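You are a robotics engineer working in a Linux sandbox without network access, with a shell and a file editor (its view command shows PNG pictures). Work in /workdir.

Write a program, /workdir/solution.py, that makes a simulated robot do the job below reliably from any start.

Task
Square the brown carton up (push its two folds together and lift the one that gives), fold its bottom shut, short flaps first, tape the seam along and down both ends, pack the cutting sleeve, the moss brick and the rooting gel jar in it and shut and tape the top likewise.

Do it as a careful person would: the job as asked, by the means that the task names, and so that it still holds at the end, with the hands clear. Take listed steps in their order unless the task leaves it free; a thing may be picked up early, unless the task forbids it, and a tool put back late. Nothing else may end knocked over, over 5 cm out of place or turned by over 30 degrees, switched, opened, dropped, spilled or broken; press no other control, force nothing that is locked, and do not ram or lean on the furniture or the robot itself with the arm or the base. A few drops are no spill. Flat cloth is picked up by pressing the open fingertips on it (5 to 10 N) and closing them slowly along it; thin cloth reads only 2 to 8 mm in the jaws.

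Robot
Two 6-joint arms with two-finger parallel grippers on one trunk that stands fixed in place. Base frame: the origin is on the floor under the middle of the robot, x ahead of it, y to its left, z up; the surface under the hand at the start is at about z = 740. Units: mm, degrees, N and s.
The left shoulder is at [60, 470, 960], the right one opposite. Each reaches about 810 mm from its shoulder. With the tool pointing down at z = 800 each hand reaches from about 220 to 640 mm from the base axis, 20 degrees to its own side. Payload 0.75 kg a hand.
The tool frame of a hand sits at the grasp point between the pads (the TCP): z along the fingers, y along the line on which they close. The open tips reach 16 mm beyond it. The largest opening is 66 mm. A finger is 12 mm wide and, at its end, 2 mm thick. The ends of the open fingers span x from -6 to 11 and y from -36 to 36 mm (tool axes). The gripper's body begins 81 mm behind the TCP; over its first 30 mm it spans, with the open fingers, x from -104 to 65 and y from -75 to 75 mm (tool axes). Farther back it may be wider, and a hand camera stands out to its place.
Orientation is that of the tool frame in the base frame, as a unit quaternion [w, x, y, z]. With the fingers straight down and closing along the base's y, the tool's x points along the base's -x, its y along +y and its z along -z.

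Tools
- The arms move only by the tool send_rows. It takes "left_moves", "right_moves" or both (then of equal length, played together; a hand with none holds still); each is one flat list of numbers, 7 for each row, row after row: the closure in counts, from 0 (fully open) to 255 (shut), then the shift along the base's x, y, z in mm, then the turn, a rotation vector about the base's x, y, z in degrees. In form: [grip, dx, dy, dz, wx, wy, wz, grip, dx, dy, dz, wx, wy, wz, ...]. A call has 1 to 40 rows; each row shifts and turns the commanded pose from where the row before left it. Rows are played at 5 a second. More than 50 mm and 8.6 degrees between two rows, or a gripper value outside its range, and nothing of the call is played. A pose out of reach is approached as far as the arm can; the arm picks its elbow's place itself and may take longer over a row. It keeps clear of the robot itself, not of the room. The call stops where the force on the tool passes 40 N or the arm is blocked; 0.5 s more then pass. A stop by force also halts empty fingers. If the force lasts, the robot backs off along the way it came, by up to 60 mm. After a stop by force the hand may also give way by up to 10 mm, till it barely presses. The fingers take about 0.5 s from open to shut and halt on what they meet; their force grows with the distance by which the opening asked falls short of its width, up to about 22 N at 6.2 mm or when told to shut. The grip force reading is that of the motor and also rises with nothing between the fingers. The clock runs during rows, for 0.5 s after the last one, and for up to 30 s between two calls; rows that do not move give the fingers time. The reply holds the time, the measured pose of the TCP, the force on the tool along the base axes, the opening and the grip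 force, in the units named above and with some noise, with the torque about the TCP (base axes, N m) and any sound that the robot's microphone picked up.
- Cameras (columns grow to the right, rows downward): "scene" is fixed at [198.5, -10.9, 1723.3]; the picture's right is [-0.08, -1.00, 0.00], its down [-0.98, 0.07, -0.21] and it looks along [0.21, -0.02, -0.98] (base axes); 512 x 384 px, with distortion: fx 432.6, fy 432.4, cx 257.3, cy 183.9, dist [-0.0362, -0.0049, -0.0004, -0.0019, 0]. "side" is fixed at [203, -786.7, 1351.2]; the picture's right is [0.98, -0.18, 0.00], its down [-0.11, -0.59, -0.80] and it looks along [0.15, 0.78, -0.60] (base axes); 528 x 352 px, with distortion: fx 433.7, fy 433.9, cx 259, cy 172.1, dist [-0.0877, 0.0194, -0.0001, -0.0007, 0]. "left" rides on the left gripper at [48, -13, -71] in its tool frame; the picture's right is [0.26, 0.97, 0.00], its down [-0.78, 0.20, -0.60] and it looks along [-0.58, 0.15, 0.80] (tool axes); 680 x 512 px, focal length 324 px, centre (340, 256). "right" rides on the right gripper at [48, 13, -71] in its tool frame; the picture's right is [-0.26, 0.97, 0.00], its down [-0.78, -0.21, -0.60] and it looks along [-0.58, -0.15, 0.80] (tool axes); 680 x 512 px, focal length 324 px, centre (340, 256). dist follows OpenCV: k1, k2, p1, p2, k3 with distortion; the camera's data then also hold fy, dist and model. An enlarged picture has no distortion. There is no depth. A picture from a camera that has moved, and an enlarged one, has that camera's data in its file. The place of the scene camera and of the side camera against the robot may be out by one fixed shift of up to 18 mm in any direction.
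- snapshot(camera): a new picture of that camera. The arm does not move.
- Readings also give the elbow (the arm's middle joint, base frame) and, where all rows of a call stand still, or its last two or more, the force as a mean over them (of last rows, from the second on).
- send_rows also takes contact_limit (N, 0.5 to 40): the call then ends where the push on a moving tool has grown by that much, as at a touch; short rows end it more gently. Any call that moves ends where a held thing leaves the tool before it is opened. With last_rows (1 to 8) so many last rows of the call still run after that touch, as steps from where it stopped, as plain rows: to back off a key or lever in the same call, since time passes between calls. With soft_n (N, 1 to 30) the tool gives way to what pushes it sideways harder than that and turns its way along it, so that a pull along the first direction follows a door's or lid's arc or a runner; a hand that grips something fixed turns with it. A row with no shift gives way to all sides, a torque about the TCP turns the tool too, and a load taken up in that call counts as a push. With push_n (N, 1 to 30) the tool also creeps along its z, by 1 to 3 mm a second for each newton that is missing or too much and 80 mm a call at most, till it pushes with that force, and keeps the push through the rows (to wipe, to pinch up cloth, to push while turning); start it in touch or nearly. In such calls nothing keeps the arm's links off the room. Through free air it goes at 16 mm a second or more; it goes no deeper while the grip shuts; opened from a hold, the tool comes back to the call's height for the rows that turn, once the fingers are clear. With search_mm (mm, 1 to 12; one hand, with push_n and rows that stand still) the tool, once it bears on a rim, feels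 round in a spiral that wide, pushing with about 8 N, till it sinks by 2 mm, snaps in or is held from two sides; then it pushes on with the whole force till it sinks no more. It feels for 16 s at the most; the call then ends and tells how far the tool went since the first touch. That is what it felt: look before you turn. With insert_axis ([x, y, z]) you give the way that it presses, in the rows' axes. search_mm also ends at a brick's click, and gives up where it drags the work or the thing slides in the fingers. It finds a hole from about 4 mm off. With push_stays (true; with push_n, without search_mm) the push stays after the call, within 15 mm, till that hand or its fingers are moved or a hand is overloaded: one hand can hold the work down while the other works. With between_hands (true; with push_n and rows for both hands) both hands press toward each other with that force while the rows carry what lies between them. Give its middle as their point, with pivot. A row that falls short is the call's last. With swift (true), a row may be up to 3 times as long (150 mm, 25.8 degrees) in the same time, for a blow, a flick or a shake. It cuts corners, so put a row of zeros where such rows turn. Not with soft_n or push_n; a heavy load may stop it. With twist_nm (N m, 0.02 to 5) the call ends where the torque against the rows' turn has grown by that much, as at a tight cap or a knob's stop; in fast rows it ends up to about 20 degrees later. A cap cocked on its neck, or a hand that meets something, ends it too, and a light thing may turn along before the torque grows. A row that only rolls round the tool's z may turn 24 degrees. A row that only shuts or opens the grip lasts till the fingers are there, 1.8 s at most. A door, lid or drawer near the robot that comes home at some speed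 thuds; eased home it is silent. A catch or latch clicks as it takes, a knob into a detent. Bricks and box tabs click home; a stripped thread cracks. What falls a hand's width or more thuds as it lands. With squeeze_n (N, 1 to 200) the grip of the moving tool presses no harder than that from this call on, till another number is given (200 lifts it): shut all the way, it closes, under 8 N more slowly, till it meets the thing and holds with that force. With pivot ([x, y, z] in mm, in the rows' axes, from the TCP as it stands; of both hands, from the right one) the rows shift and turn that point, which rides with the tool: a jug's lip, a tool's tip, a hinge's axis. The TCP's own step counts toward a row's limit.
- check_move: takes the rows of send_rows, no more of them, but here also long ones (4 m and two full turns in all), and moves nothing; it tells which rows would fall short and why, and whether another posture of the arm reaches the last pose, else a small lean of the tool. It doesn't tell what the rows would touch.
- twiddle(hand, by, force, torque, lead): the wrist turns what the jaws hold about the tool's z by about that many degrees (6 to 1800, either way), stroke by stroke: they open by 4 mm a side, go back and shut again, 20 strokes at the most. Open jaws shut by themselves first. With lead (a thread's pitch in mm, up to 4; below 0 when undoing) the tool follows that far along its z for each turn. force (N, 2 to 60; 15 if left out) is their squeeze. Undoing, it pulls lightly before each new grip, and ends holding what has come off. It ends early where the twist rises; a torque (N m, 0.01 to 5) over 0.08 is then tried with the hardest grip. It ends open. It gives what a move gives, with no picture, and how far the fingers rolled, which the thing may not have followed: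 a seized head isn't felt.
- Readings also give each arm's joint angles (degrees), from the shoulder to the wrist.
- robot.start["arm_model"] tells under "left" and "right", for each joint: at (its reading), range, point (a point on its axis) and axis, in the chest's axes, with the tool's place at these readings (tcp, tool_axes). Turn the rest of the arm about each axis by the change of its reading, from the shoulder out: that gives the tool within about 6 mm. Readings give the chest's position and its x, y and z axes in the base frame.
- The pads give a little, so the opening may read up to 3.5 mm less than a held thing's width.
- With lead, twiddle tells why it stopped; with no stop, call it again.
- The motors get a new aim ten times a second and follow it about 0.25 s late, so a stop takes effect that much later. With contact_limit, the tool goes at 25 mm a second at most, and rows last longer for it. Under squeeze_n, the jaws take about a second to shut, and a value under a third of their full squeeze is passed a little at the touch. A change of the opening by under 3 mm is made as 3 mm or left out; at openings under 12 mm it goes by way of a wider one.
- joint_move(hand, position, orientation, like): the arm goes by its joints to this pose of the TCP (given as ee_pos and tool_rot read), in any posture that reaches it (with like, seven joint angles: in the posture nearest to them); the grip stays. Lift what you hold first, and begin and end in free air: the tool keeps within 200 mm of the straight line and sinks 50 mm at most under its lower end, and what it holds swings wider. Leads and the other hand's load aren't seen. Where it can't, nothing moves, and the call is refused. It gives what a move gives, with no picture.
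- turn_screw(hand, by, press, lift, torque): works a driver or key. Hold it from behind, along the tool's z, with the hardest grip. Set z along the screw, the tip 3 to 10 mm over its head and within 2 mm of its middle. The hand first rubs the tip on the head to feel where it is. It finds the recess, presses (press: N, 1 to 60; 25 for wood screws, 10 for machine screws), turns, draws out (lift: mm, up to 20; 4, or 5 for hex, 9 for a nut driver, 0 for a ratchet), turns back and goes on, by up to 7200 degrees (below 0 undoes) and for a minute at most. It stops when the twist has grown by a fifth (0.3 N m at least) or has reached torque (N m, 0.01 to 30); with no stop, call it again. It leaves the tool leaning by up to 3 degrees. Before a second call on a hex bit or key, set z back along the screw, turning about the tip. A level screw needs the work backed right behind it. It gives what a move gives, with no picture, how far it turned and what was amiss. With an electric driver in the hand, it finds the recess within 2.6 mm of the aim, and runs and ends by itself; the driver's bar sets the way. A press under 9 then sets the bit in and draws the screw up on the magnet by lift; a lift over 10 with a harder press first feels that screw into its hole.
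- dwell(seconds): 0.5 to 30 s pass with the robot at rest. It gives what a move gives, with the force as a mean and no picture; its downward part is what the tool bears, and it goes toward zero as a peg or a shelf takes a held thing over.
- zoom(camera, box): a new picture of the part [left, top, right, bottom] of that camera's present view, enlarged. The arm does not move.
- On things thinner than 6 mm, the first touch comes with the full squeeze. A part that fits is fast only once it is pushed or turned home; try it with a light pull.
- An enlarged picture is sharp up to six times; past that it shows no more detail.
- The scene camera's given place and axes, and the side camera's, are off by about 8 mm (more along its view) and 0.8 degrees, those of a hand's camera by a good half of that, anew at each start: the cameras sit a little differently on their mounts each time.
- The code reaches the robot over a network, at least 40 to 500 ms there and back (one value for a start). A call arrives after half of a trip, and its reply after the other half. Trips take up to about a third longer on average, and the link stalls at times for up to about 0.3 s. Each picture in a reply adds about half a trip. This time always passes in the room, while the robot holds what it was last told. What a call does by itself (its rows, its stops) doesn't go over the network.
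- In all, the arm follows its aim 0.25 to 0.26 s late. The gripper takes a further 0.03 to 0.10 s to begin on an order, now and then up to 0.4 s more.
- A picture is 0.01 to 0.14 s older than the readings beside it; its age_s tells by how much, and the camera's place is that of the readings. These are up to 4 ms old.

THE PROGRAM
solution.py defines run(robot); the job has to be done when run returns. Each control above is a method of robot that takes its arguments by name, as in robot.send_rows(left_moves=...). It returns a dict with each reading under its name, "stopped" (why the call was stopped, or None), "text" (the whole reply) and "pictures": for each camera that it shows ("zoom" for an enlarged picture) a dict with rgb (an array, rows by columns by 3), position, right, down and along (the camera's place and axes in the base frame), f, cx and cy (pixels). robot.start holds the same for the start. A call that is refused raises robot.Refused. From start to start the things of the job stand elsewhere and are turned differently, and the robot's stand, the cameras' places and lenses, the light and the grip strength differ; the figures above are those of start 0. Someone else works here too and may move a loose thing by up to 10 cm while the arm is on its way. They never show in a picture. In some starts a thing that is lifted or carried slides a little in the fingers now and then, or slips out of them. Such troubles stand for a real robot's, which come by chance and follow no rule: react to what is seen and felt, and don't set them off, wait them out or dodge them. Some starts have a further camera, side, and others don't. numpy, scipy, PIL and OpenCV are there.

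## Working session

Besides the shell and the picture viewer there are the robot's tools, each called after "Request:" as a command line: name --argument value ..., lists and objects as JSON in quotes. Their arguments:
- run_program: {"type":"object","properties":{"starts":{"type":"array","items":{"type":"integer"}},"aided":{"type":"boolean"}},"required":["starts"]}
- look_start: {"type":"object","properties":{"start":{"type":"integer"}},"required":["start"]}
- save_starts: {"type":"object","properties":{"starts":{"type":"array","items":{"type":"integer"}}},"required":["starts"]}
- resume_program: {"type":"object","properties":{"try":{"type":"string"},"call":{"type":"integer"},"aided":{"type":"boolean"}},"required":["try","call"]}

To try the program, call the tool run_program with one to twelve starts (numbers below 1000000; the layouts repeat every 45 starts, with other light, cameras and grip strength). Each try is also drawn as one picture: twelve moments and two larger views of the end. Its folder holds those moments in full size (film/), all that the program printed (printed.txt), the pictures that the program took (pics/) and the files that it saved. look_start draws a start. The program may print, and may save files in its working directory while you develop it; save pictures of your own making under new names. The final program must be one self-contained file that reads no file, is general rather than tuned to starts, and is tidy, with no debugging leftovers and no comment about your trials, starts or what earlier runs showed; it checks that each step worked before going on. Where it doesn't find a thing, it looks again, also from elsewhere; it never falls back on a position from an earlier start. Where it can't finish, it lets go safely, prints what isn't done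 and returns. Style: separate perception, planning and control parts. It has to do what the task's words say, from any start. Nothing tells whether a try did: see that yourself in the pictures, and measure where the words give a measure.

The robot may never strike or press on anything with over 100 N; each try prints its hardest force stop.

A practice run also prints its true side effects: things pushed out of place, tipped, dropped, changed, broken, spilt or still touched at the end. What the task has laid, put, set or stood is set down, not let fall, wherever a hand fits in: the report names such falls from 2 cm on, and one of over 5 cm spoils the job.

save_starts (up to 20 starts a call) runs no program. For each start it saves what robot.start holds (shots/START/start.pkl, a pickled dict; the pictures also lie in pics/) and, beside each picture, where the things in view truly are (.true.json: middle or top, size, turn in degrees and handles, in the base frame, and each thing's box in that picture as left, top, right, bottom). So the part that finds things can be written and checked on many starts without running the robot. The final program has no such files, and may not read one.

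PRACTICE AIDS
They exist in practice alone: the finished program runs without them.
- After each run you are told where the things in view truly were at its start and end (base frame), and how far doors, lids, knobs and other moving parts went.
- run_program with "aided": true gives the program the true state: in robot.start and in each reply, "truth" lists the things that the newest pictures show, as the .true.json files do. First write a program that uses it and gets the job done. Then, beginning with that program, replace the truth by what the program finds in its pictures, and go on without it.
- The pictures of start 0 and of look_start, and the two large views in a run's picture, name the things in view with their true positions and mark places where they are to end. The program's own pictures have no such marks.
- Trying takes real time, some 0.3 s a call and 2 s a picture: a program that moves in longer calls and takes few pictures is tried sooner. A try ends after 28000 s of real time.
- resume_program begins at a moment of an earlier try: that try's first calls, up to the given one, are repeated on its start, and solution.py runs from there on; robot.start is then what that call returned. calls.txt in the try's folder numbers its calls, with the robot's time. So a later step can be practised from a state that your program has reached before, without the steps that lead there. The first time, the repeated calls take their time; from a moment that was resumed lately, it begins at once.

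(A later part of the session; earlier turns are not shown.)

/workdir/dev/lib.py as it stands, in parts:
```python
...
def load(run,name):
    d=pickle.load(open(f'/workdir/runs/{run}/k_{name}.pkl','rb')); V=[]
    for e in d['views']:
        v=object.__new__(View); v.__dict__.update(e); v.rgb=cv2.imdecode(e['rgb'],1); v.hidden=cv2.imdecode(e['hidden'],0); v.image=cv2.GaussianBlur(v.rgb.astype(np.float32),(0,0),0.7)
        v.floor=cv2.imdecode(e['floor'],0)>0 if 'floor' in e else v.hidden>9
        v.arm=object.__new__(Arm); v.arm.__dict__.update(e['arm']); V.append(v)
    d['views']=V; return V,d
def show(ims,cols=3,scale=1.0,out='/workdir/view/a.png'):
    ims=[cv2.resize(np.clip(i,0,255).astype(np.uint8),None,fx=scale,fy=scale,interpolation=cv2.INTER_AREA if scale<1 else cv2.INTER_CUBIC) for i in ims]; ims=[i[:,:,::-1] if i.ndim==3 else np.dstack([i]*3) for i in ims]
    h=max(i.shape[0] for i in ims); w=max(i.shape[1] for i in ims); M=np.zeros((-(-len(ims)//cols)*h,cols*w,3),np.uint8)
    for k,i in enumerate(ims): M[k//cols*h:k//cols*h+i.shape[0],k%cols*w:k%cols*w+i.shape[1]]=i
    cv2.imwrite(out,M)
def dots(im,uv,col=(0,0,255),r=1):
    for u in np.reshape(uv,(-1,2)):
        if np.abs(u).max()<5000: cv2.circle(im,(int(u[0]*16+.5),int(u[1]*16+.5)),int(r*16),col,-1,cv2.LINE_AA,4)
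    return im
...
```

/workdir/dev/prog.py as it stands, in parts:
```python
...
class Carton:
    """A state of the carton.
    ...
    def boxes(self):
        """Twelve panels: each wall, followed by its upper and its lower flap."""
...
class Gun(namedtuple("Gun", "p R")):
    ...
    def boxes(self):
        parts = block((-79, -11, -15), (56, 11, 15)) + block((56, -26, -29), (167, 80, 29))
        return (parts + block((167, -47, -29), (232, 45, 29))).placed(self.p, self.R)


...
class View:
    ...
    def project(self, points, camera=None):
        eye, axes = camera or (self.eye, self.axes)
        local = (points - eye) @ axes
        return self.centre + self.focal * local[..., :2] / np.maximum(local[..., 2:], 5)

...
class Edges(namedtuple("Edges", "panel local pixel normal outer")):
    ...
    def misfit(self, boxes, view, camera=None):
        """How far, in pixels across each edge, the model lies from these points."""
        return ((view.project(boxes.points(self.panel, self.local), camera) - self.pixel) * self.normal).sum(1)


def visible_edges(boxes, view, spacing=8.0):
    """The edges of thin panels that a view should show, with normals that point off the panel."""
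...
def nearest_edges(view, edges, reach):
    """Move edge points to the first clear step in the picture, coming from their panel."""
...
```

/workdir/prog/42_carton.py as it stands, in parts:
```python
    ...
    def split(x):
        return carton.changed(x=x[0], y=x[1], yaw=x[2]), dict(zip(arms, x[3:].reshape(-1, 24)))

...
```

```bash
cd /workdir; for s in 44 73 40 43; do echo "== $s"; sed -n '/## make room/,/## square/p' runs/119_start$s/log.txt | cut -c1-190 | head -16; done; echo; sed -n '/## square/,/> stand_up/p' runs/119_start55/log.txt | cut -c1-200; grep -E "bare|tape_half|held" runs/119_start44/log.txt | cut -c1-120 | tr '\n' ';' | sed -E 's/ +/ /g' | cut -c1-1800
```

```text
== 44
## make room for the carton call 95 t 202 robot t 212.2
[95] > put_aside cutting sleeve
[99] sleeve [558. 120. 740.] 90.0 0.51 err [ 1.2 -1.5] 0.0 z 759.0 tilt 0
[103] STOPPED stopped in row 1 (left hand): the force on the tool passed its limit at 40 N (the readings are from after the stop); the commanded pose is now the measured one
Trying to put the goods aside: stopped in row 1 (left hand): the force on the tool passed its limit at 40 N (the readings are from after the stop); the commanded pose is now the measured one
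[103] > recover
[108] OFF left q [58. 36. 40. 10. 78. 30.] goal [58. 35. 46. 12. 74. 29.]
[113] EST 1 [ 427.2 -143.   744.4  -90.1    1.9] [0.1 0.  0.1 0.7] 0.92
[117] sleeve [602.5 152.  740. ] 91.0 0.75 err [-1.4  0.5] 0.0 z 759.0 tilt 0
[117] sleeve [601.5 152.  740. ] 90.5 0.61 err [-2.4  0.5] -0.5 z 759.0 tilt 0
[117] > put_aside cutting sleeve
[121] sleeve [604. 150. 740.] 91.0 0.52 err [ 0.1 -1.5] 0.0 z 759.0 tilt 0
Trying to put the goods aside: the left arm's joints do not allow [604. 157. 773.].
[123] > recover
[132] EST 1 [ 426.4 -143.2  745.6  -89.9    1.9] [0.3 0.  0.1 0.6] 0.95
[136] sleeve [603.5 152.  740. ] 91.0 0.75 err [-0.4  0.5] 0.0 z 759.0 tilt 0
== 73
## make room for the carton call 94 t 195 robot t 195.7
[94] > put_aside cutting sleeve
[98] sleeve [610.5 151.  740. ] 93.0 0.59 err [1.7 1.3] -0.5 z 759.0 tilt 0
Trying to put the goods aside: the left arm's joints do not allow [610. 158. 773.].
[100] > recover
[109] EST 1 [468.1 -90.1 743.6 -63.5   1.8] [ 1.1  0.  -1.9 -0.7] 0.98
[113] sleeve [611. 150. 740.] 93.0 0.73 err [2.2 0.3] -0.5 z 759.0 tilt 0
[113] sleeve [610. 151. 740.] 93.0 0.6 err [1.2 1.3] -0.5 z 759.0 tilt 0
[113] > put_aside cutting sleeve
[118] sleeve [611. 150. 740.] 93.0 0.61 err [2.2 0.3] -0.5 z 759.0 tilt 0
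[136] sleeve [562.  256.5 740. ] -1.0 0.6 err [3.2 1.2] -0.5 z 759.0 tilt 0
[136] > put_aside moss brick
[141] brick [524. 146. 740.] 66.0 0.77 err [1.1 1.1] -1.5 z 756.0 tilt 0
[156] brick [434.5 270.  740. ] 0.0 0.78 err [0.8 0.9] -0.5 z 756.0 tilt 0
[156] > put_aside rooting gel jar
[159] jar [417.5 178.5 740. ] 0.0 0.74 err [1.9 1.6] -84.5 z 760.0 tilt 0
== 40
## make room for the carton call 95 t 215 robot t 224.1
[95] > put_aside cutting sleeve
[100] sleeve [513.5  84.5 740. ] 70.5 0.53 err [-0.2 -1. ] -0.4 z 759.0 tilt 0
[115] sleeve [525.5 250.  740. ] 1.0 0.56 err [-0.4 -1.5] 0.1 z 759.0 tilt 0
[115] > put_aside moss brick
[118] brick [400. 136. 740.] 87.0 0.85 err [ 1.2 -1.7] -0.9 z 756.0 tilt 0
Trying to put the goods aside: the moss brick is not between the fingers.
[125] > recover
[134] EST 1 [ 403.9 -165.   743.1 -112.9    2. ] [ 0.   0.  -1.2 -0.2] 0.94
[138] brick [415.   78.5 740. ] 88.5 0.8 err [-0.7 -0.2] 0.6 z 756.0 tilt 0
[138] brick [417.  89. 740.] 87.0 0.57 err [ 1.3 10.3] -0.9 z 756.0 tilt 0
[138] > put_aside moss brick
[142] brick [415.  79. 740.] 90.0 0.82 err [-0.7  0.3] 2.1 z 756.0 tilt 0
[157] brick [396.  249.5 740. ] -2.0 0.8 err [-0.9 -0.2] 0.1 z 756.0 tilt 0
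[157] > put_aside rooting gel jar
[161] jar [318.  108.5 740. ] 0.0 0.79 err [-0.7 -1.3] -78.9 z 760.0 tilt 0
== 43
## make room for the carton call 95 t 193 robot t 205.8
[95] > put_aside cutting sleeve
[100] sleeve [560. 116. 740.] 90.0 0.53 err [-0.4  0.9] 0.5 z 759.0 tilt 0
[117] sleeve [564.  248.5 740. ] 0.0 0.6 err [3.4 0.4] -0.5 z 759.0 tilt 0
[117] > put_aside moss brick
[122] brick [461. 118. 740.] 88.5 0.8 err [0.6 2. ] -1.0 z 756.0 tilt 0
[138] brick [437.5 248.  740. ] 0.0 0.81 err [-0.1 -0.2] -0.5 z 756.0 tilt 0
[138] > put_aside rooting gel jar
[141] jar [360. 117. 740.] 0.0 0.79 err [-0.4  0.1] -89.5 z 760.0 tilt 0
Trying to put the goods aside: the rooting gel jar is not between the fingers.
[149] > recover
[158] EST 1 [ 428.3 -148.8  743.4  -90.6    2.1] [-0.   0.   0.2  0.5] 0.92
[162] jar [411. 137. 740.] 0.0 0.83 err [-0.6  0.5] -88.5 z 760.0 tilt 0
[162] jar [409.  138.5 740. ] 9.0 0.41 err [-2.6  2. ] -79.5 z 760.0 tilt 0
[162] > put_aside rooting gel jar
[167] jar [411.5 137.  740. ] 0.0 0.81 err [-0.1  0.5] -88.5 z 760.0 tilt 0

## square the carton up call 152 t 302 robot t 305.1
[152] > open_up 0.6
[152] > slide_flat
[161] STOPPED stopped in row 8 (right hand): the force on the tool passed its limit at 40 N (the readings are from after the stop); the commanded pose is now the measured one
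Trying to slide the flat carton within reach: stopped in row 8 (right hand): the force on the tool passed its limit at 40 N (the readings are from after the stop); the commanded pose is now the measur
[161] > recover
[166] OFF left q [62. 32. 43.  2. 81.  6.] goal [62. 32. 49.  1. 77.  6.]
[173] EST 1 [ 313.5 -165.3  742.3  -98.2    2. ] [-0.1  0.   0.2 -0.1] 0.83
[173] > slide_flat
[187] EST 1 [ 426.8 -109.5  743.3  -91.7    2. ] [-0.5  0.   0.1  0.4] 0.92
[218] EST 1 [ 427.8 -110.1  743.2  -90.1   82.6] [ 0.2 -0.  -1.1  0.8] 0.85
[218] > stand_up
[359] > tape_half 0;[380] held [ 5.1 -1.5 11.3] [ 47.8 -33.5 224. ] 0.9 true [7.8 0.3 9.7] [ 47.4 -33.8 222.8];[383] held [ 9. -1.5 12.5] [ 47.8 -33.5 226. ] 0.89 true [ 7.8 0.6 10.4] [ 47.1 -34.2 223.4];[389] held [ 6. -1.5 13.9] [ 46.8 -33.5 227. ] 0.86 true [7.6 0.6 9.2] [ 47. -33.5 222.3];[410] bare 102;[412] bare 102;[412] > tape_half 2;[437] held [ 2.5 -1.5 16.7] [ 39.3 -33.5 230.5] 0.87 true [ 4.6 0. 14.6] [ 39. -34.3 228.5];[443] held [ 2.5 -1.5 17.2] [ 39.8 -33.5 231. ] 0.87 true [ 4.4 0.7 14. ] [ 39.7 -34.5 227.6];[449] held [ 1.5 -1.5 18.2] [ 38.8 -33.5 232. ] 0.86 true [ 4.9 -0. 14. ] [ 40. -33.2 228. ];[468] bare 0;[522] bare 135;[524] bare 135;[524] > tape_half 0;[548] held [ 4. -1.5 12.6] [ 43.3 -33.5 226. ] 0.9 true [ 6.7 0.7 12.3] [ 45.2 -33.3 225.6];[551] held [ 5. -1.5 15.1] [ 44.3 -33.5 228.5] 0.89 true [ 6.9 0.9 13.2] [ 45.1 -32.2 226.6];[557] held [ 5. -1.5 16.9] [ 43.3 -33.5 230.5] 0.86 true [ 5.9 -0.1 12.7] [ 42.8 -34.2 226.3];[575] bare 0;[801] > tape_half 0;[830] held [ 5.5 -1.5 14.7] [ 42.3 -33.5 228.5] 0.89 true [ 6.3 0.5 13.6] [ 43.5 -34.3 226.9];[836] held [ 4. -1.5 18.1] [ 43.3 -33.5 231.5] 0.87 true [ 7.2 -0. 13.9] [ 44.5 -36. 227. ];[842] held [ 8.5 -1.5 18.4] [ 46.8 -33.5 232. ] 0.88 true [ 7.4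 -1.2 12.7] [ 41.9 -35.1 226.6];[860] bare 0;[914] bare 126;[916] bare 126;[916] > tape_half 0;[940] held [ 2.4 -1.5 21.3] [ 37.3 -33.5 235.5] 0.88 true [ 5.9 -0.3 18.2] [ 36.9 -35.4 232.4];[945] held [ 3.4 -1.5 21.1] [ 36.8 -33.5 235.5] 0.88 true [ 5.7 0.4 16.6] [ 38.6 -34.7 230.6];[949] held [ 2.4 -1.5 21.2] [ 36.3 -33.5 235.5] 0.86 true [ 5.8 -0.1 17.3] [ 37.8 -33.1 231.8];[968] bare 0;
```

```bash
cd /workdir; cat prog/42_carton.py | sed -n '1,137p' | grep -v '^$' | sed -n '4,125p'; grep -h " EST " runs/119_start42/log.txt | sed -E 's/.*\] ([0-9.]+) *(ERR.*)?$/\1/' | tr '\n' ' '; cd dev; cat > t_o.py <<'E'
from lib import *
ims=[]
for a in sys.argv[1:]:
    run,n=a.split('/'); V,d=load(run,n); c=Carton(*d['est'])
    for v in V:
        e=visible_edges(c.boxes(),v); f=nearest_edges(v,e,3); ok=np.abs(f.misfit(c.boxes(),v))<1.3
        im=v.rgb.copy(); dots(im,e.pixel,(255,0,0),1.5); dots(im,f.pixel,(255,255,0),1.5); dots(im,f.pixel[ok],(0,255,0),1.5); m=v.project(c.centre).astype(int); x=np.clip(m[0]-150,0,380); y=np.clip(m[1]-130,0,252); ims.append(im[y:y+260,x:x+300])
show(ims,4,1.25)
E
python t_o.py 119_start42/o835 119_start42/o459 119_start43/o860 119_start73/o877
```

```text
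def silhouette_score(views):
    """A function that tells which share of the card in the views a carton state explains."""
    votes = [view.votes(is_carton, 4) for view in views]
    total = sum(np.maximum(vote, 0).sum() for vote in votes) + 1
    def score(carton):
        panels = carton.boxes().corners()
        return sum(view.tally(vote, panels) for view, vote in zip(views, votes)) / total
    return score
def search_carton(views, guess, reach, yaws):
    """The best place for a carton shaped like `guess`, within `reach` of it and turned by `yaws`."""
    score = silhouette_score(views)
    def placed(x):
        return guess.changed(x=x[0], y=x[1], yaw=x[2])
    shifts = np.arange(-(reach // 50), reach // 50 + 1) * 50
    trials = [vec(*guess.place[:2], guess.yaw) + step for step in itertools.product(shifts, shifts, yaws)]
    trials.sort(key=lambda x: -score(placed(x)))
    peaks = [climb(lambda x: score(placed(x)), x, (20, 20, 10)) for x in trials[:3]]
    best, _ = max(peaks, key=lambda peak: peak[1])
    steps = np.r_[6, 6, 0, 3, 0, 0, 8 * (guess.lying and guess.shear > 10), [0] * 8]
    state, _ = climb(lambda state: score(Carton(guess.lying, state)), placed(best).state, steps, 3)
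    return Carton(guess.lying, state)
def edge_clarity(view, edges, reach):
    """How clearly a view shows an edge within `reach` pixels of each edge point: from 0 to 1."""
    if not len(edges.panel):
        return np.zeros(0)
    strength = contrast(profiles(view, edges, np.arange(-reach - 1.5, reach + 1.6, 0.5))[0])[:, 3:-3].max(1)
    return strength ** 2 / (strength ** 2 + 0.04 ** 2)
def edge_support(views, boxes):
    """For each panel, how clearly the views show edges where it has them."""
    total, count = np.zeros((2, len(boxes.half)))
    for view in views:
        edges = visible_edges(boxes, view, 12)
        np.add.at(total, edges.panel, edge_clarity(view, edges, 1.5))
        np.add.at(count, edges.panel, 1)
    return total / (count + 6)
def scan_flaps(views, carton, pair, angles):
    """The carton with a pair of its upper flaps each at the angle that the views bear out best."""
    upper, supports = carton.upper.copy(), []
    for angle in angles:
        upper[pair::2] = angle
        supports.append(edge_support(views, carton.changed(upper=upper).boxes())[1::3][pair::2])
    doubt = 0.001 * np.abs(np.reshape(angles, (-1, 1)) - carton.upper[pair::2])
    upper[pair::2] = np.array(angles)[(supports - doubt).argmax(0)]
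    return carton.changed(upper=upper)
def refine_carton(views, carton, reaches):
    """The nearest state whose edges lie on the views', and the share of them that the views bear out."""
    loose = 0.1 if carton.upper[::2].max() > 30 else 6
    spread = np.r_[10, 10, 1.5, 5, 0.5, 0.5, 6, [2, 2, 2, 2] if carton.lying else [6, loose, 6, loose], [1] * 4]
    state, shares = fit_to_edges(views, lambda state: (Carton(carton.lying, state).boxes(), [None] * len(views)),
                                 carton.state, spread, reaches)
    return Carton(carton.lying, state), shares.mean()
def fit_carton(views, guess):
    """The state of the carton near a guess at it, and the share of its edges that the views bear out."""
    carton, _ = refine_carton(views, guess, (12, 6, 4))
    if not carton.lying:
        carton = scan_flaps(views, carton.changed(upper=guess.upper), 0, range(-12, 91, 3))
        if carton.upper[::2].max() < 30:
            carton = scan_flaps(views, carton, 1, range(0, 112, 3))
    return refine_carton(views, carton, (3, 2.5))
def locate_carton(views, guesses):
    """The best fit for any of the guesses, the first of which is the likeliest, and its share of the edges."""
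    def candidates():
        yield search_carton(views, guesses[0], 50, (-20, 0, 20))
        yield guesses[0]
        for guess in guesses:
            yield search_carton(views, guess, 150, range(-60, 61, 20) if guess.lying else range(-80, 91, 20))
    fits = []
    for candidate in candidates():
        fits.append(fit_carton(views, candidate))
        if fits[-1][1] > 0.62:
            break
    return max(fits, key=lambda fit: fit[1])
def has_moved(views, carton):
    """Whether close views fail to show the carton's outline where it should be."""
    found = [(view, visible_edges(carton.boxes(), view)) for view in views]
    clarity = np.concatenate([edge_clarity(view, edges.chosen(edges.outer), 6.5) for view, edges in found])
    return clarity.sum() < 0.62 * (len(clarity) + 3)
def bare_length(view, carton, side):
    """How many mm of the seam's half at the end `side`, and of the way down that end, have no tape."""
    top, end = Carton.RIM + Carton.CARD / 2, Carton.LONG / 2 + Carton.CARD
    line = [(side * x, top) for x in np.arange(1, end - 6, 3)] + [(side * end, top - z) for z in np.arange(6, 54, 3)]
    pixels = view.project(np.array([[carton.at(x, y, z) for y in (-46, -38, -15, -8, 8, 15, 38, 46)] for x, z in line]))
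    u, v, _ = chroma(view.tone(view.sample(pixels)))
    redness = u + 0.3 * v
    excess = np.minimum(redness[:, 2:4].mean(1), redness[:, 4:6].mean(1)) - redness[:, [0, 1, 6, 7]].mean(1)
    return 3 * np.count_nonzero(excess < 0.07)
def calibrate(views, carton):
    """Fit both arms' errors and the flat carton's place to the views; tells how well each agrees."""
    arms = {view.arm.hand: view.arm for view in views}
    def split(x):
        return carton.changed(x=x[0], y=x[1], yaw=x[2]), dict(zip(arms, x[3:].reshape(-1, 24)))
    def scene(x):
        flat, errors = split(x)
        return flat.boxes(), [view.arm.camera(view.q, errors[view.arm.hand]) for view in views]
    x = np.concatenate([[*carton.place[:2], carton.yaw], *(arm.errors for arm in arms.values())])
    prior = np.r_[x[:3], np.zeros(len(x) - 3)]
    spread = np.concatenate([[40, 40, 8], *(Arm.ERROR_SPREAD for _ in arms)])
    x, shares = fit_to_edges(views, scene, x, spread, (50, 35, 20, 10, 5, 3, 2.5), prior)
    carton, errors = split(x)
    for hand, arm in arms.items():
        arm.errors = errors[hand]
    return carton, shares
0.94 0.89 0.82 0.67 0.56 0.66 0.64 0.69 0.78 0.57 0.62 0.75 0.6 0.57 0.63 0.5 0.49 [473] EST 1 [374.5 -13.3 742.1 -90.4  89.9] [91.4 90.3 86.9 90.4] 0.63 babof=91 batf=1 sleeve[523, 250, 759] y2 t0 fbof=91 lbof=96 brick[391, 252, 756] y0 t0 rbof=96 jar[306, 250, 760] y-83 t0 0.7 0.62 0.66 0.55 0.52 0.57 0.59 0.56 0.72 0.64 0.67 0.78 0.59 0.54 0.6 0.58 0.57 0.65 0.43 0.66 
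```

View /workdir/view/a.png

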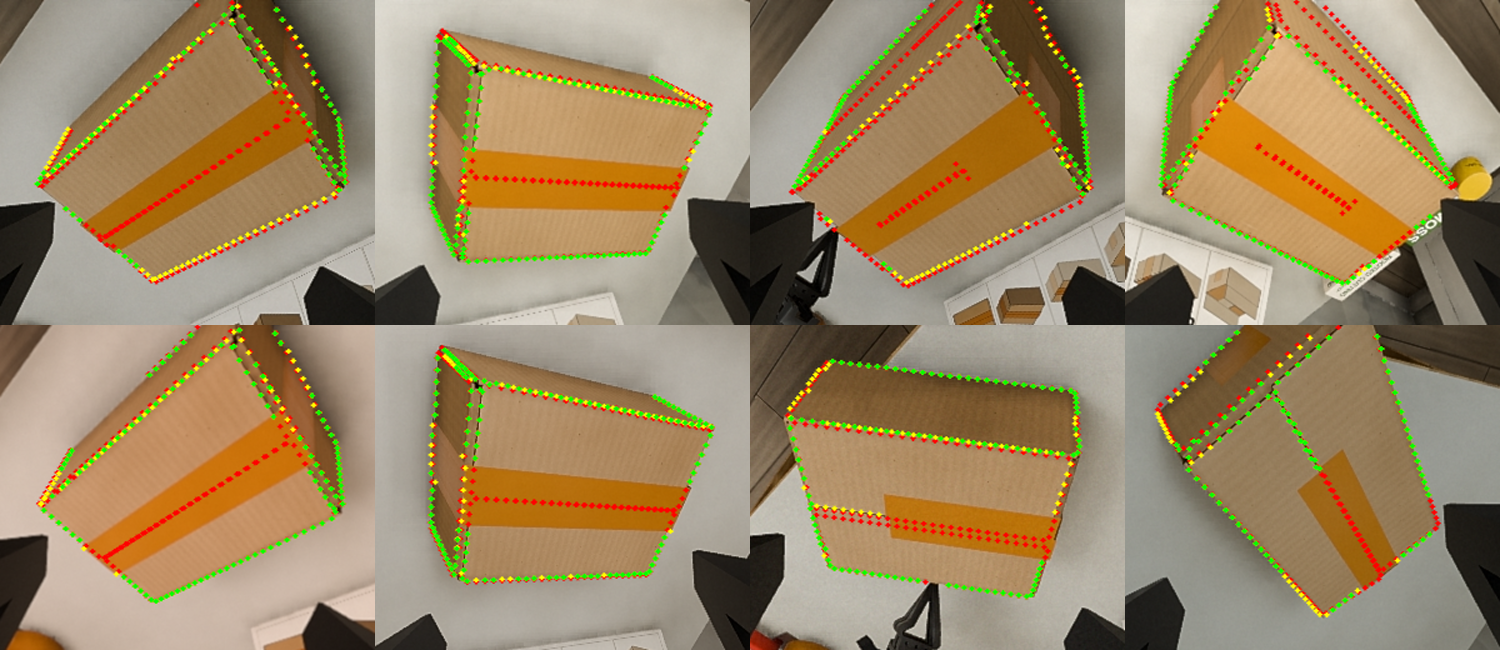

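```bash
cd /workdir && ls && wc -l prog/*.py && cat dev/build.sh && cat go.sh && diff -rq prog old/prog_119
```

```text
dev
exp
go.sh
mk.sh
old
pics
prog
runs
shots
solution.py
src
start0
tools
view
    40 prog/00_head.py
   159 prog/10_geometry.py
   119 prog/20_arm.py
   146 prog/30_things.py
   269 prog/40_view.py
   137 prog/42_carton.py
   194 prog/44_goods.py
   234 prog/50_motion.py
   483 prog/55_plans.py
   206 prog/60_rig.py
   577 prog/70_job.py
  2564 total
#!/bin/bash
# build.sh : final program -> dev/prog.py
cd /workdir; cat prog/*.py > dev/prog.py
#!/bin/bash
# go.sh [-s state.pkl] [-u until] [exp.py] : dev build of solution.py
cd /workdir; dev/build.sh; cat dev/prog.py dev/harness.py > solution.py
while [ -n "$1" ]; do case $1 in
 -s) python - "$2" >> solution.py <<'P'
import sys,base64,pickle
b=open(sys.argv[1],'rb').read(); import os; n=pickle.loads(b)['n']; t=[float(l.split()[1]) for l in open(os.path.dirname(sys.argv[1])+'/calls.txt') if l.split()[0]==str(n)][0]
print("RESUMES.append(dict(pickle.loads(base64.b64decode(%r)),time=%r))"%(base64.b64encode(b),t)); sys.stderr.write('%s: resume at call %d\n'%(sys.argv[1],n))
P
 shift;;
 -u) echo "UNTIL=$2" >> solution.py; shift;;
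 *) cat $1 >> solution.py;;
esac; shift; done
python -m pyflakes dev/prog.py 2>/dev/null; python -c "import ast;ast.parse(open('solution.py').read())"
```

```bash
cd /workdir && cat prog/70_job.py
```

```text
# ======================================================================================
# The job
# ======================================================================================

class Scene:
    """What is known about the things on the table, and the looks that keep it up to date."""

    def __init__(self, rig):
        self.rig = rig
        self.carton = self.gun = self.bounds = self.site = None
        self.goods = {}
        self.random = np.random.default_rng(1)

    @property
    def taping_site(self):
        return plan_taping_site(self.site, self.bounds[2])

    def note(self, thing):
        """Take a thing to be where it was last seen or put."""
        if isinstance(thing, Good):
            self.goods[thing.name], name = thing, thing.name
        else:
            name = type(thing).__name__.lower()
            setattr(self, name, thing)
        self.rig.room.things[name] = thing.boxes()
        return thing

    def calibrate(self):
        """Find the flat carton, and both arms' errors against it."""
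        rig, views = self.rig, []
        rig.rest()
        for hand in HANDS:
            views.append(rig.look(hand, vec(420, SIDE[hand] * 60 - 120, TABLE), SIDE[hand] * 110, 75, 480))
            rig.rest(hand)
        carton = search_carton(views, Carton.flat(420, -150, -90), 200, (-40, -20, 0, 20, 40))
        for hand, arm in rig.arms.items():
            for q in plan_calibration(arm, rig.gauge(hand), carton.centre, rig.q(hand), self.random):
                rig.travel(hand, q)
                views.append(rig.view(hand))
            rig.rest(hand)
        for view in views:
            view.white = rig.white(view.arm.hand)
        carton, shares = calibrate(views, carton)
        carton, share = locate_carton(self.carton_views(carton), [carton])
        if min(share + 0.1, *(np.median(shares[[view.arm is arm for view in views]]) for arm in rig.arms.values())) < 0.6:
            raise Setback("the pictures of the flat carton do not agree")
        self.note(carton)

    def sweep(self, turn=0):
        """Views of all the table's left part."""
        looks = ((360, 60, 100, 65), (520, 60, 140, 65), (520, 220, 180, 70), (360, 220, 60, 75), (440, 130, 190, 55), (400, 380, 180, 80))
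        return [self.rig.look("left", vec(x, y, TABLE), azimuth + turn, elevation, 430) for x, y, azimuth, elevation in looks]

    def survey(self):
        """Find the goods, the borders of the free table top, and the gun."""
        self.rig.rest("right")
        views = []
        for turn in (0, 25, -25):
            views += self.sweep(turn)
            goods = [find_good(name, size, views, vec(440, 130, TABLE), 240) for name, size in Good.SIZES.items()]
            bounds = find_bounds(views)
            if min(score for _, score in goods) > 0.4 and min(score for score, _ in bounds[1:]) > 0.25:
                break
        else:
            raise Setback("the goods are not all to be seen")
        self.bounds = [bound for _, bound in bounds]
        for good, _ in goods:
            self.note(good)
        self.rig.rest()
        self.seek_gun()
        self.rig.room.furnish(*self.bounds)
        self.site = plan_site(self.bounds[0])

    def gun_view(self, *viewpoint):
        view = self.rig.look("right", *viewpoint) if viewpoint else self.rig.view("right")
        view.hide(self.carton.boxes().corners())
        return view

    def seek_gun(self):
        """Search the table's right part for the gun, and look again at what is found."""
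        views = []
        for x, y, *sides in ((430, -570, (180, 80), (120, 65)), (430, -300, (200, 70), (-90, 65)),
                             (450, -700, (150, 65), (90, 70)), (520, -60, (-110, 65), (-140, 70))):
            views += [self.gun_view(vec(x, y, TABLE), *side, 460) for side in sides]
            gun, score = find_gun(views)
            if score > 0.3:
                for side in ((180, 60), (-100, 55), (-30, 85)):
                    with contextlib.suppress(Unreachable):
                        views.append(self.gun_view(gun.at(Gun.MIDDLE), *side, 400))
                gun, score = find_gun(views, gun)
                if score > 0.45:
                    return self.note(gun)
        raise Setback("the tape gun is not to be seen")

    def confirm(self, good):
        """The good as the left hand sees it from where it is, if it lies about as expected."""
        seen, score = find_good(good.name, good.size, [self.rig.view("left")], good.place, 60)
        turn = 0 if good.round else wrap(seen.yaw - good.yaw, 180)
        if score > 0.3 and norm(seen.place - good.place) < 8 and abs(turn) < 8:
            return self.note(seen._replace(yaw=good.yaw + turn))
        return None

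    def seek_good(self, name):
        """Search the table for a good, from where it was last seen outward; it may have tipped over."""
        good, (length, width, height) = self.goods[name], Good.SIZES[name]
        views = [self.rig.look("left", good.top, azimuth, 70, 400) for azimuth in (100, 170)]
        for middle, turn in ((good.place, None), *((vec(440, 130, TABLE), turn) for turn in (0, 25, -25))):
            views += [] if turn is None else self.sweep(turn)
            upright, tipped = (find_good(name, size, views, middle, 260, self.carton.boxes())
                               for size in ((length, width, height), (length, height, width)))
            found, score = tipped if tipped[1] > 1.2 * upright[1] else upright
            if score > 0.4:
                return self.note(found)
        raise Setback(f"the {name} is not to be seen")

    def carton_views(self, carton, azimuth=125, elevation=55, distance=420):
        return [self.rig.look(hand, carton.centre, SIDE[hand] * azimuth, elevation, distance) for hand in HANDS]

    def observe(self, *guesses):
        """Look at the carton from both sides; the guesses are how it may have changed, the likeliest first."""
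        guesses = [*guesses, self.carton]
        carton = self.note(guesses[0])
        for viewpoint in ((125, 55, 420), (110, 62, 480), (140, 50, 400)):
            carton, share = locate_carton(self.carton_views(carton, *viewpoint), guesses)
            if share > 0.48:
                return self.note(carton)
        raise GiveUp("the carton is not to be seen as it should be")

    def bare_half(self, hand):
        """Whether tape is missing on the seam's half at this hand's side."""
        carton, side = self.carton.facing(90), SIDE[hand]
        target = carton.at(side * 85, 0, 35)
        return all(bare_length(self.rig.look(hand, target, side * azimuth, elevation, 300), carton, side) > 3
                   for azimuth, elevation in ((105, 40), (125, 32)))

    def on_table(self, name):
        return name in self.rig.room.things

    def goods_in_the_way(self):
        """The goods that lie where the carton is to be worked on; any that was lost is sought first."""
        for name in self.goods:
            if not self.on_table(name):
                self.seek_good(name)
        return [name for name, good in self.goods.items() if in_the_way(good, self.site)]

    def shows_packed(self, name):
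        return not self.on_table(name) and lies_in(
            name, [self.rig.look("left", self.carton.centre, azimuth, 78, 350) for azimuth in (100, 200)], self.carton)

    def held_gun(self, guess):
        """The gun's pose in the right hand, as the left one sees it from holding the flaps down."""
        view = self.rig.view("left", alone=True)
        view.hide_solid(block((-118, -85, -130), (120, 85, Carton.RIM + 4)).placed(self.carton.centre, self.carton.facing(90).R))
        held, score = find_held_gun(view, self.rig.pose("right"), guess)
        if score < 0.5 or norm(held.p - HANGING.p) > 35:
            raise Setback("the tape gun is not to be seen in the hand")
        return held


class Job:
    """The steps of the job. Each is repeated until it is seen to have worked."""

    def __init__(self, robot):
        self.rig = Rig(robot)
        self.scene = Scene(self.rig)
        self.hopes, self.confirmed = [], False
        self.borne = self.gun_home = None
        self.gun_astray = False

    @property
    def carton(self):
        return self.scene.carton

    def attempt(self, what, act, done, tries=4):
        for number in range(tries + 1):
            try:
                if done():
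                    return
                if number < tries:
                    act()
            except Setback as setback:
                print(f"Trying to {what}: {setback}.")
                self.recover()
        raise GiveUp(f"could not {what}")

    def let_go(self):
        """Put down what the hands bear, and draw them clear."""
        rig = self.rig
        for hand in HANDS:
            if hand in rig.laden and rig.opening(hand) < 15:
                rig.laden.remove(hand)
        if "left" in rig.laden:
            self.set_down(*self.borne)
        rig.back_off("left")
        if "right" in rig.laden:
            self.return_gun()
        rig.back_off("right")

    def recover(self):
        """Get clear of whatever went wrong, and look at the carton anew."""
        for _ in range(3):
            try:
                self.let_go()
                if self.carton:
                    before = self.carton
                    self.confirmed = norm(self.observe().place - before.place) < 8
                return
            except Setback as setback:
                print(f"Getting clear: {setback}.")
        raise GiveUp("the hands do not come clear")

    def observe(self):
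        hopes, self.hopes = self.hopes, []
        return self.scene.observe(*hopes)

    def approach(self, ways, *hopes):
        """Go to a plan's first waypoints, and make sure that the carton is still there; `hopes` is what may become of it."""
        self.rig.approach(ways)
        if not self.confirmed and has_moved([self.rig.view(hand) for hand in ways], self.carton):
            raise Setback("the carton is not where it was")
        self.hopes, self.confirmed = hopes, False

    def perform(self, ways, *hopes, **options):
        self.approach(ways, *hopes)
        self.rig.move({hand: way[1:] for hand, way in ways.items()}, **options)

    # ---- finding things

    def get_ready(self):
        self.attempt("find the carton", self.scene.calibrate, lambda: self.carton)
        self.attempt("find the goods and the tape gun", self.scene.survey, lambda: self.scene.site is not None, 2)
        self.gun_home = self.scene.gun

    # ---- the goods

    def pick(self, grip, good):
        """Grip a good with the left hand, after a last look at it; gives the good as it was seen."""
        rig, scene = self.rig, self.scene
        rig.approach({"left": [grip.hover(good)]})
        seen = scene.confirm(good)
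        del rig.room.things[good.name]
        if not seen:
            scene.seek_good(good.name)
            raise Setback(f"the {good.name} is not where it was")
        for way in grip.descent(seen)[1:]:
            rig.go("left", way, step=15)
            rig.settle("left")
        rig.set_grip("left", SHUT, hold=6, squeeze_n=8)
        if abs(rig.opening("left") - seen.size[1] + 1) > 5 + grip.lean / 3:
            raise Setback(f"the {good.name} is not between the fingers")
        rig.laden.add("left")
        self.borne = grip, seen
        return seen

    def release(self, good, room):
        self.rig.laden.discard("left")
        self.rig.set_grip("left", grip_for(good.size[1] + room), squeeze_n=200)

    def set_down(self, grip, spot):
        """Take the good in the left hand over a spot on the table, no lower than it is, and leave it there."""
        rig = self.rig
        here = rig.goal("left")
        height = max(45, here.p[2] - grip.on(spot).p[2])
        if height > 60 or self.carton.boxes().distance(here.p) < 60:
            height = 200
        rig.go("left", Way(here.p * (1, 1, 0) + up(grip.on(spot, height).p[2])), grip.on(spot, height)._replace(grip=SHUT),
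               grip.on(spot, 10)._replace(grip=SHUT))
        rig.settle("left")
        rig.shift("left", -up(11), step=5)
        self.release(spot, 18)
        self.scene.note(spot)
        rig.go("left", grip.on(spot, 40), grip.hover(spot))

    def put_aside(self, name, freed=False):
        """Park a good; the carton or a neighbour that is in the hand's way goes first."""
        rig, scene, arm = self.rig, self.scene, self.rig.arms["left"]
        others = [good for good in scene.goods.values() if good.name != name]
        spots = plan_parking(arm, rig.room, scene.goods[name], others, scene.site, scene.bounds)
        spot, grip, good, obstacle = plan_removal(arm, rig.room, scene.goods[name], spots, self.carton)
        if not freed and obstacle in scene.goods:
            self.put_aside(obstacle, True)
            return self.put_aside(name, True)
        if not freed and not self.carton.lying and (obstacle == "carton" or in_the_way(good, scene.site)):
            self.bring(90, plan_giving_way(good.place, scene.site, scene.bounds))
            return self.put_aside(name, True)
        good = self.pick(grip, good)
        spot = laid_at(spot, good)
        rig.go("left", *plan_carry(grip, good, spot, self.carton))
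        self.set_down(grip, spot)
        if not scene.confirm(spot):
            scene.seek_good(name)

    def make_room(self):
        misplaced = self.scene.goods_in_the_way
        self.attempt("put the goods aside", lambda: self.put_aside(misplaced()[0]), lambda: not misplaced(), 10)

    def stow(self, name):
        """Set a good into the carton, on which the right hand keeps an eye; one that lies badly is parked anew."""
        rig, scene, stowage = self.rig, self.scene, STOWAGE[name]
        self.make_room()
        self.bring(90, scene.site + PACKING_OFFSET)
        carton = self.carton.facing(90)
        try:
            grip, good, obstacle = plan_pick(rig.arms["left"], rig.room, scene.goods[name], [stowage.grip],
                                             lambda _, good: sum(stowage.ways(good, carton), []))
        except Unreachable:
            obstacle = True
        if obstacle:
            return self.put_aside(name)
        rig.look("right", carton.centre, -110, 50, 480)
        good = self.pick(grip, good)
        over, down = stowage.ways(good, carton)
        rig.go("left", *over, step=20)
        rig.settle("left")
        if not self.confirmed and has_moved([rig.view("right")], carton):
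            raise Setback("the carton is not where it was")
        rig.go("left", *down, step=8, turn=4)
        self.release(good, 7)
        rig.go("left", *(way._replace(grip=None) for way in [*down[-2:0:-1], over[-1]]), step=15)
        self.confirmed = False
        self.observe()

    def pack(self):
        for name in STOWAGE:
            self.attempt(f"pack the {name}", lambda: self.stow(name), lambda: self.scene.shows_packed(name), 8)
            del self.scene.goods[name]

    # ---- squaring the carton up

    def slide_flat(self, goal):
        self.rig.rest("left")
        self.perform(*plan_slide(self.rig.arms, self.carton, goal), step=12)
        self.observe()

    def open_up(self, raised):
        goal = Carton.flat(425, self.scene.site[1] - 97, -92)
        self.attempt("slide the flat carton within reach", lambda: self.slide_flat(goal),
                     lambda: norm(self.carton.place - goal.place) < 25 and abs(self.carton.yaw - goal.yaw) < 8, 7)
        rig, plan = self.rig, Erection(self.carton, raised)
        self.approach(plan.ways(), self.carton.changed(shear=82), self.carton.changed(shear=40))
        rig.move({"left": [plan.left(10, 15)], "right": [plan.near_fold(12, 12)]})
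        rig.settle(*HANDS)
        rig.go("left", plan.left(7, -5), plan.left(3, -5), plan.left(3, -10), step=5)
        height = 0
        for _ in range(5):
            rig.go("right", plan.near_fold(18, height), plan.near_fold(5, height), step=4)
            error = plan.tip(rig.pose("right"))[2] - plan.crease[2]
            if abs(error) < 0.6:
                break
            height -= error
        rig.go("right", plan.near_fold(-12, height), step=3)
        rig.go("right", plan.near_fold(-14, 30), plan.pushing(15, 22), step=5, hold=2)
        for push in (24, 30):
            rig.go("right", plan.pushing(30, push), step=5, hold=2)
            if plan.closed_in(rig.lag("left"), rig.pose("right")) > 8:
                break
        else:
            rig.go("right", plan.pushing(15, 18), plan.near_fold(-8, 2), plan.near_fold(15, 2), step=5)
            raise Setback("the carton does not give")
        for angle, less, tilt in ((40, 2, 25), (55, 4, 30), (70, 6, 38), (80, 6, 38), (90, 6, 38)):
            rig.move({"left": [plan.left(3, -8, tilt)], "right": [plan.pushing(angle, push - less)]}, step=8)
        rig.go("left", plan.left(8, 20, 38), plan.left(70, 110, 38))
        rig.rest("left")
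        rig.go("right", *(plan.bearing(angle, -12) for angle in (92, 100, 110, 120, 130, 136)), step=8, turn=3, hold=50)
        rig.go("right", *(plan.bearing(angle, 0) for angle in (125, 110, 95, 80)), plan.bearing(78, 70), step=10)
        self.observe()

    def stand_up(self):
        rig = self.rig
        for y in range(-30, -140, -10):
            goal = Carton.standing(self.scene.site[0], y, -90)
            reach, carry, leave = plan_stand_up(self.carton, goal)
            if reachable(rig.arms, {"right": reach + carry + leave}):
                break
        else:
            return self.turn(-90, vec(425, -110, TABLE))
        rig.rest("left")
        self.perform({"right": reach}, goal, step=15)
        rig.settle("right")
        rig.set_grip("right", SHUT, squeeze_n=200)
        rig.go("right", *carry[:-1], step=20)
        rig.settle("right")
        rig.go("right", carry[-1], step=6)
        rig.set_grip("right", OPEN)
        rig.go("right", *leave)
        self.observe()

    def square(self):
        raised = itertools.cycle((0.6, 1.8, -0.6))
        self.attempt("push the carton open", lambda: self.open_up(next(raised)), lambda: self.carton.shear > 60, 6)
        self.attempt("stand the carton up", self.stand_up, lambda: not self.carton.lying, 5)

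    # ---- moving the carton

    def turn(self, yaw, place):
        self.perform(*plan_turn(self.carton, place, yaw), step=8, turn=3)
        self.observe()

    def bring(self, yaw, place=None, about=False):
        """Stroke by stroke, bring the standing carton to `place` and line it up with `yaw`, if told with its other end first."""
        place = self.scene.site if place is None else place
        self.scene.note(self.carton.facing(yaw - 180 * about))
        self.attempt("turn the carton", lambda: self.turn(yaw, place),
                     lambda: abs(self.carton.yaw - yaw) < 6 and norm((self.carton.place - place)[:2]) < 18, 10)

    def roll(self):
        """A quarter turn on the way from standing with the shut end up to standing on it."""
        x, y, _ = self.scene.site
        near, far, upright = Carton.on_its_side(x, y, -90), Carton.on_its_side(x, y, 90), Carton.upright(x, y, 90)
        if not self.carton.lying:
            self.bring(90)
            self.perform(plan_roll(self.carton, near, -90), near, upright, far, step=8, turn=4)
        else:
            turn = 90 * np.sign(wrap(self.carton.yaw))
            ways = plan_roll(self.carton, upright, turn)
            if not reachable(self.rig.arms, ways):
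                return self.turn(self.carton.yaw + wrap(turn - self.carton.yaw), self.scene.site + (self.carton.place - self.carton.centre))
            self.perform(ways, upright, step=8, turn=4)
        self.observe()

    def turn_over(self):
        self.attempt("turn the carton over", self.roll, lambda: not self.carton.lying and self.carton.lower.min() > 45, 7)

    # ---- the flaps

    def fold_short_flaps(self, wanted, lean):
        """Long flaps that lean in by more than `lean` are bent out of the way first."""
        self.bring(90)
        if self.carton.upper[::2].max() > lean:
            self.perform(plan_spread(self.carton), self.carton.changed(upper=self.carton.upper - (6, 0, 6, 0)), step=6)
            self.observe()
        again = self.carton.upper[1::2].min() > 45
        inward, outward = plan_short_flaps(self.carton, wanted)
        self.approach(inward, self.carton.changed(shear=90, upper=(0, 90, 0, 90)))
        for hands in plan_folding_order(self.carton):
            self.rig.move({hand: inward[hand][1:] for hand in hands}, step=8, squeeze_n=200)
        self.rig.wait(8 if again else 3)
        self.rig.move(outward, step=12)
        self.observe()

    def fold_flaps(self, wanted):
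        if self.carton.upper[::2].max() < 30:
            leans, enough = itertools.count(2, -1.5), itertools.chain([wanted] * 3, itertools.repeat(Carton.NEARLY_DOWN))
            self.attempt("fold the short flaps", lambda: self.fold_short_flaps(wanted, next(leans)),
                         lambda: self.carton.upper[1::2].min() > next(enough))
        self.bring(0)
        inward, outward = plan_long_flaps(self.carton)
        self.perform(inward, self.carton.changed(upper=np.maximum(self.carton.upper, 52)), step=5, turn=3)
        self.rig.wait(25)
        self.rig.move(outward, step=10)
        self.observe()

    def shut(self):
        """Fold the short flaps down and crease the long ones; these are held shut for the taping."""
        wanted = itertools.count(Carton.DOWN, 3)
        self.attempt("fold the long flaps", lambda: self.fold_flaps(next(wanted)), lambda: self.carton.upper[::2].min() > Carton.CREASED)

    # ---- the tape

    def lift_gun(self, plan):
        """Take the gun up by its handle, after a last look at it; `plan(gun)` gives the way."""
        rig, scene = self.rig, self.scene
        for _ in range(3):
            way = plan(scene.gun)
            rig.approach({"right": [way[0]._replace(grip=OPEN), *way[1:]]})
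            seen, score = fit_gun([scene.gun_view()], [scene.gun])
            if score > 0.4 and norm(seen.at(Gun.HANDLE) - scene.gun.at(Gun.HANDLE), axis=1).max() < 15:
                break
            scene.seek_gun()
        else:
            raise Setback("the tape gun does not stay where it is seen")
        if not self.gun_astray and norm(seen.p - self.gun_home.p) > 30:
            self.gun_home = seen
        way = plan(scene.note(seen))
        for point in way[1:3]:
            rig.go("right", point, step=15)
            rig.settle("right")
        rig.set_grip("right", SHUT, hold=6, squeeze_n=8)
        if not 18 < rig.opening("right") < (34 if self.gun_astray else 26):
            raise Setback("the tape gun's handle is not between the fingers")
        rig.laden.add("right")
        self.gun_astray = True
        rig.go("right", *way[3:-1], step=15)
        rig.set_grip("right", SHUT, squeeze_n=200)
        rig.go("right", way[-1], step=15)

    def lay_gun(self, way, at_home=True):
        """Undo a lift."""
        rig = self.rig
        rig.go("right", way[-1].shifted(up(30)), step=20, turn=4)
        rig.go("right", *way[:1:-1], step=12)
        rig.laden.remove("right")
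        rig.set_grip("right", OPEN)
        if at_home:
            self.scene.note(self.gun_home)
            self.gun_astray = False
        rig.go("right", way[1], way[0])

    def return_gun(self):
        rig = self.rig
        if self.carton.boxes().distance(HANGING.carried(*rig.pose("right")).at(Gun.ROLLER)) < 150:
            clear = Taping(self.carton, HANGING).roller(-250, 60, 22)
            rig.shift("right", vec(0, -25, 25), step=10)
            rig.go("right", clear, turn=4)
        self.lay_gun(plan_gun_lift(self.gun_home))

    def rescue_gun(self):
        """Put a gun that has left the fingers back where it lay."""
        rig, scene = self.rig, self.scene

        def plan(gun):
            return plan_gun_rescue(rig.arms["right"], rig.gauge("right", OPEN, ["gun", "table"], alone=True), gun, self.gun_home)

        def act():
            rig.rest("left")
            if plan(scene.seek_gun()).room < -3:
                self.bring(90, plan_giving_way(scene.gun.p, scene.site, scene.bounds))
            self.lift_gun(lambda gun: plan(gun).lift)
            rescue = plan(scene.gun)
            rig.go("right", *rescue.carry, step=20, turn=5)
            self.lay_gun(rescue.lay, rescue.at_home)
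            self.observe()

        self.attempt("put the tape gun back", act, lambda: not self.gun_astray, 5)

    def tape_half(self, firmer):
        """While the left hand holds the flaps shut, lay tape from the seam's middle to its right end and down."""
        rig, held = self.rig, HANGING
        press, release = plan_hold_down(self.carton)
        rig.rest("left")
        self.lift_gun(plan_gun_lift)
        self.perform({"left": press}, self.carton.changed(upper=np.maximum(self.carton.upper, 90)), step=6)
        for stage in range(3):
            rig.go("right", Taping(self.carton, held).arrive()[stage], step=20, turn=4)
            rig.settle("right")
            held = self.scene.held_gun(held)
        plan = Taping(self.carton, held, firmer)
        rig.go("right", *plan.along(), *plan.down(), *plan.tear(), step=4, turn=2)
        rig.go("left", *release, step=12)
        rig.go("right", *plan.leave(), step=20, turn=4)
        self.return_gun()
        self.observe()

    def tape_right_half(self):
        firmer = itertools.cycle((0, 2, 3))

        def act():
            self.rescue_gun()
            self.bring(90, self.scene.taping_site)
            self.tape_half(next(firmer))

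        self.attempt("tape the seam", act, lambda: self.carton.upper[::2].min() > 80 and not self.scene.bare_half("right"), 6)
        self.rescue_gun()

    def tape(self):
        self.bring(90, self.scene.taping_site)
        self.tape_right_half()
        self.bring(270, self.scene.taping_site, about=True)
        self.tape_right_half()

    STEPS = (("get_ready", "find the things"), ("make_room", "make room for the carton"), ("square", "square the carton up"),
             ("shut", "fold the bottom shut"), ("tape", "tape the bottom"), ("turn_over", "turn the carton over"),
             ("pack", "pack the goods"), ("shut", "fold the top shut"), ("tape", "tape the top"))


def run(robot):
    job, left = Job(robot), list(Job.STEPS)
    try:
        while left:
            getattr(job, left[0][0])()
            del left[0]
        job.rig.rest()
    except (GiveUp, Setback, robot.Refused) as reason:
        print(f"Stopping: {reason}. Not done: {', '.join(what for _, what in left) or 'nothing'}.")
        for last in (job.let_go, job.rig.rest):
            with contextlib.suppress(Setback, robot.Refused):
                last()
```

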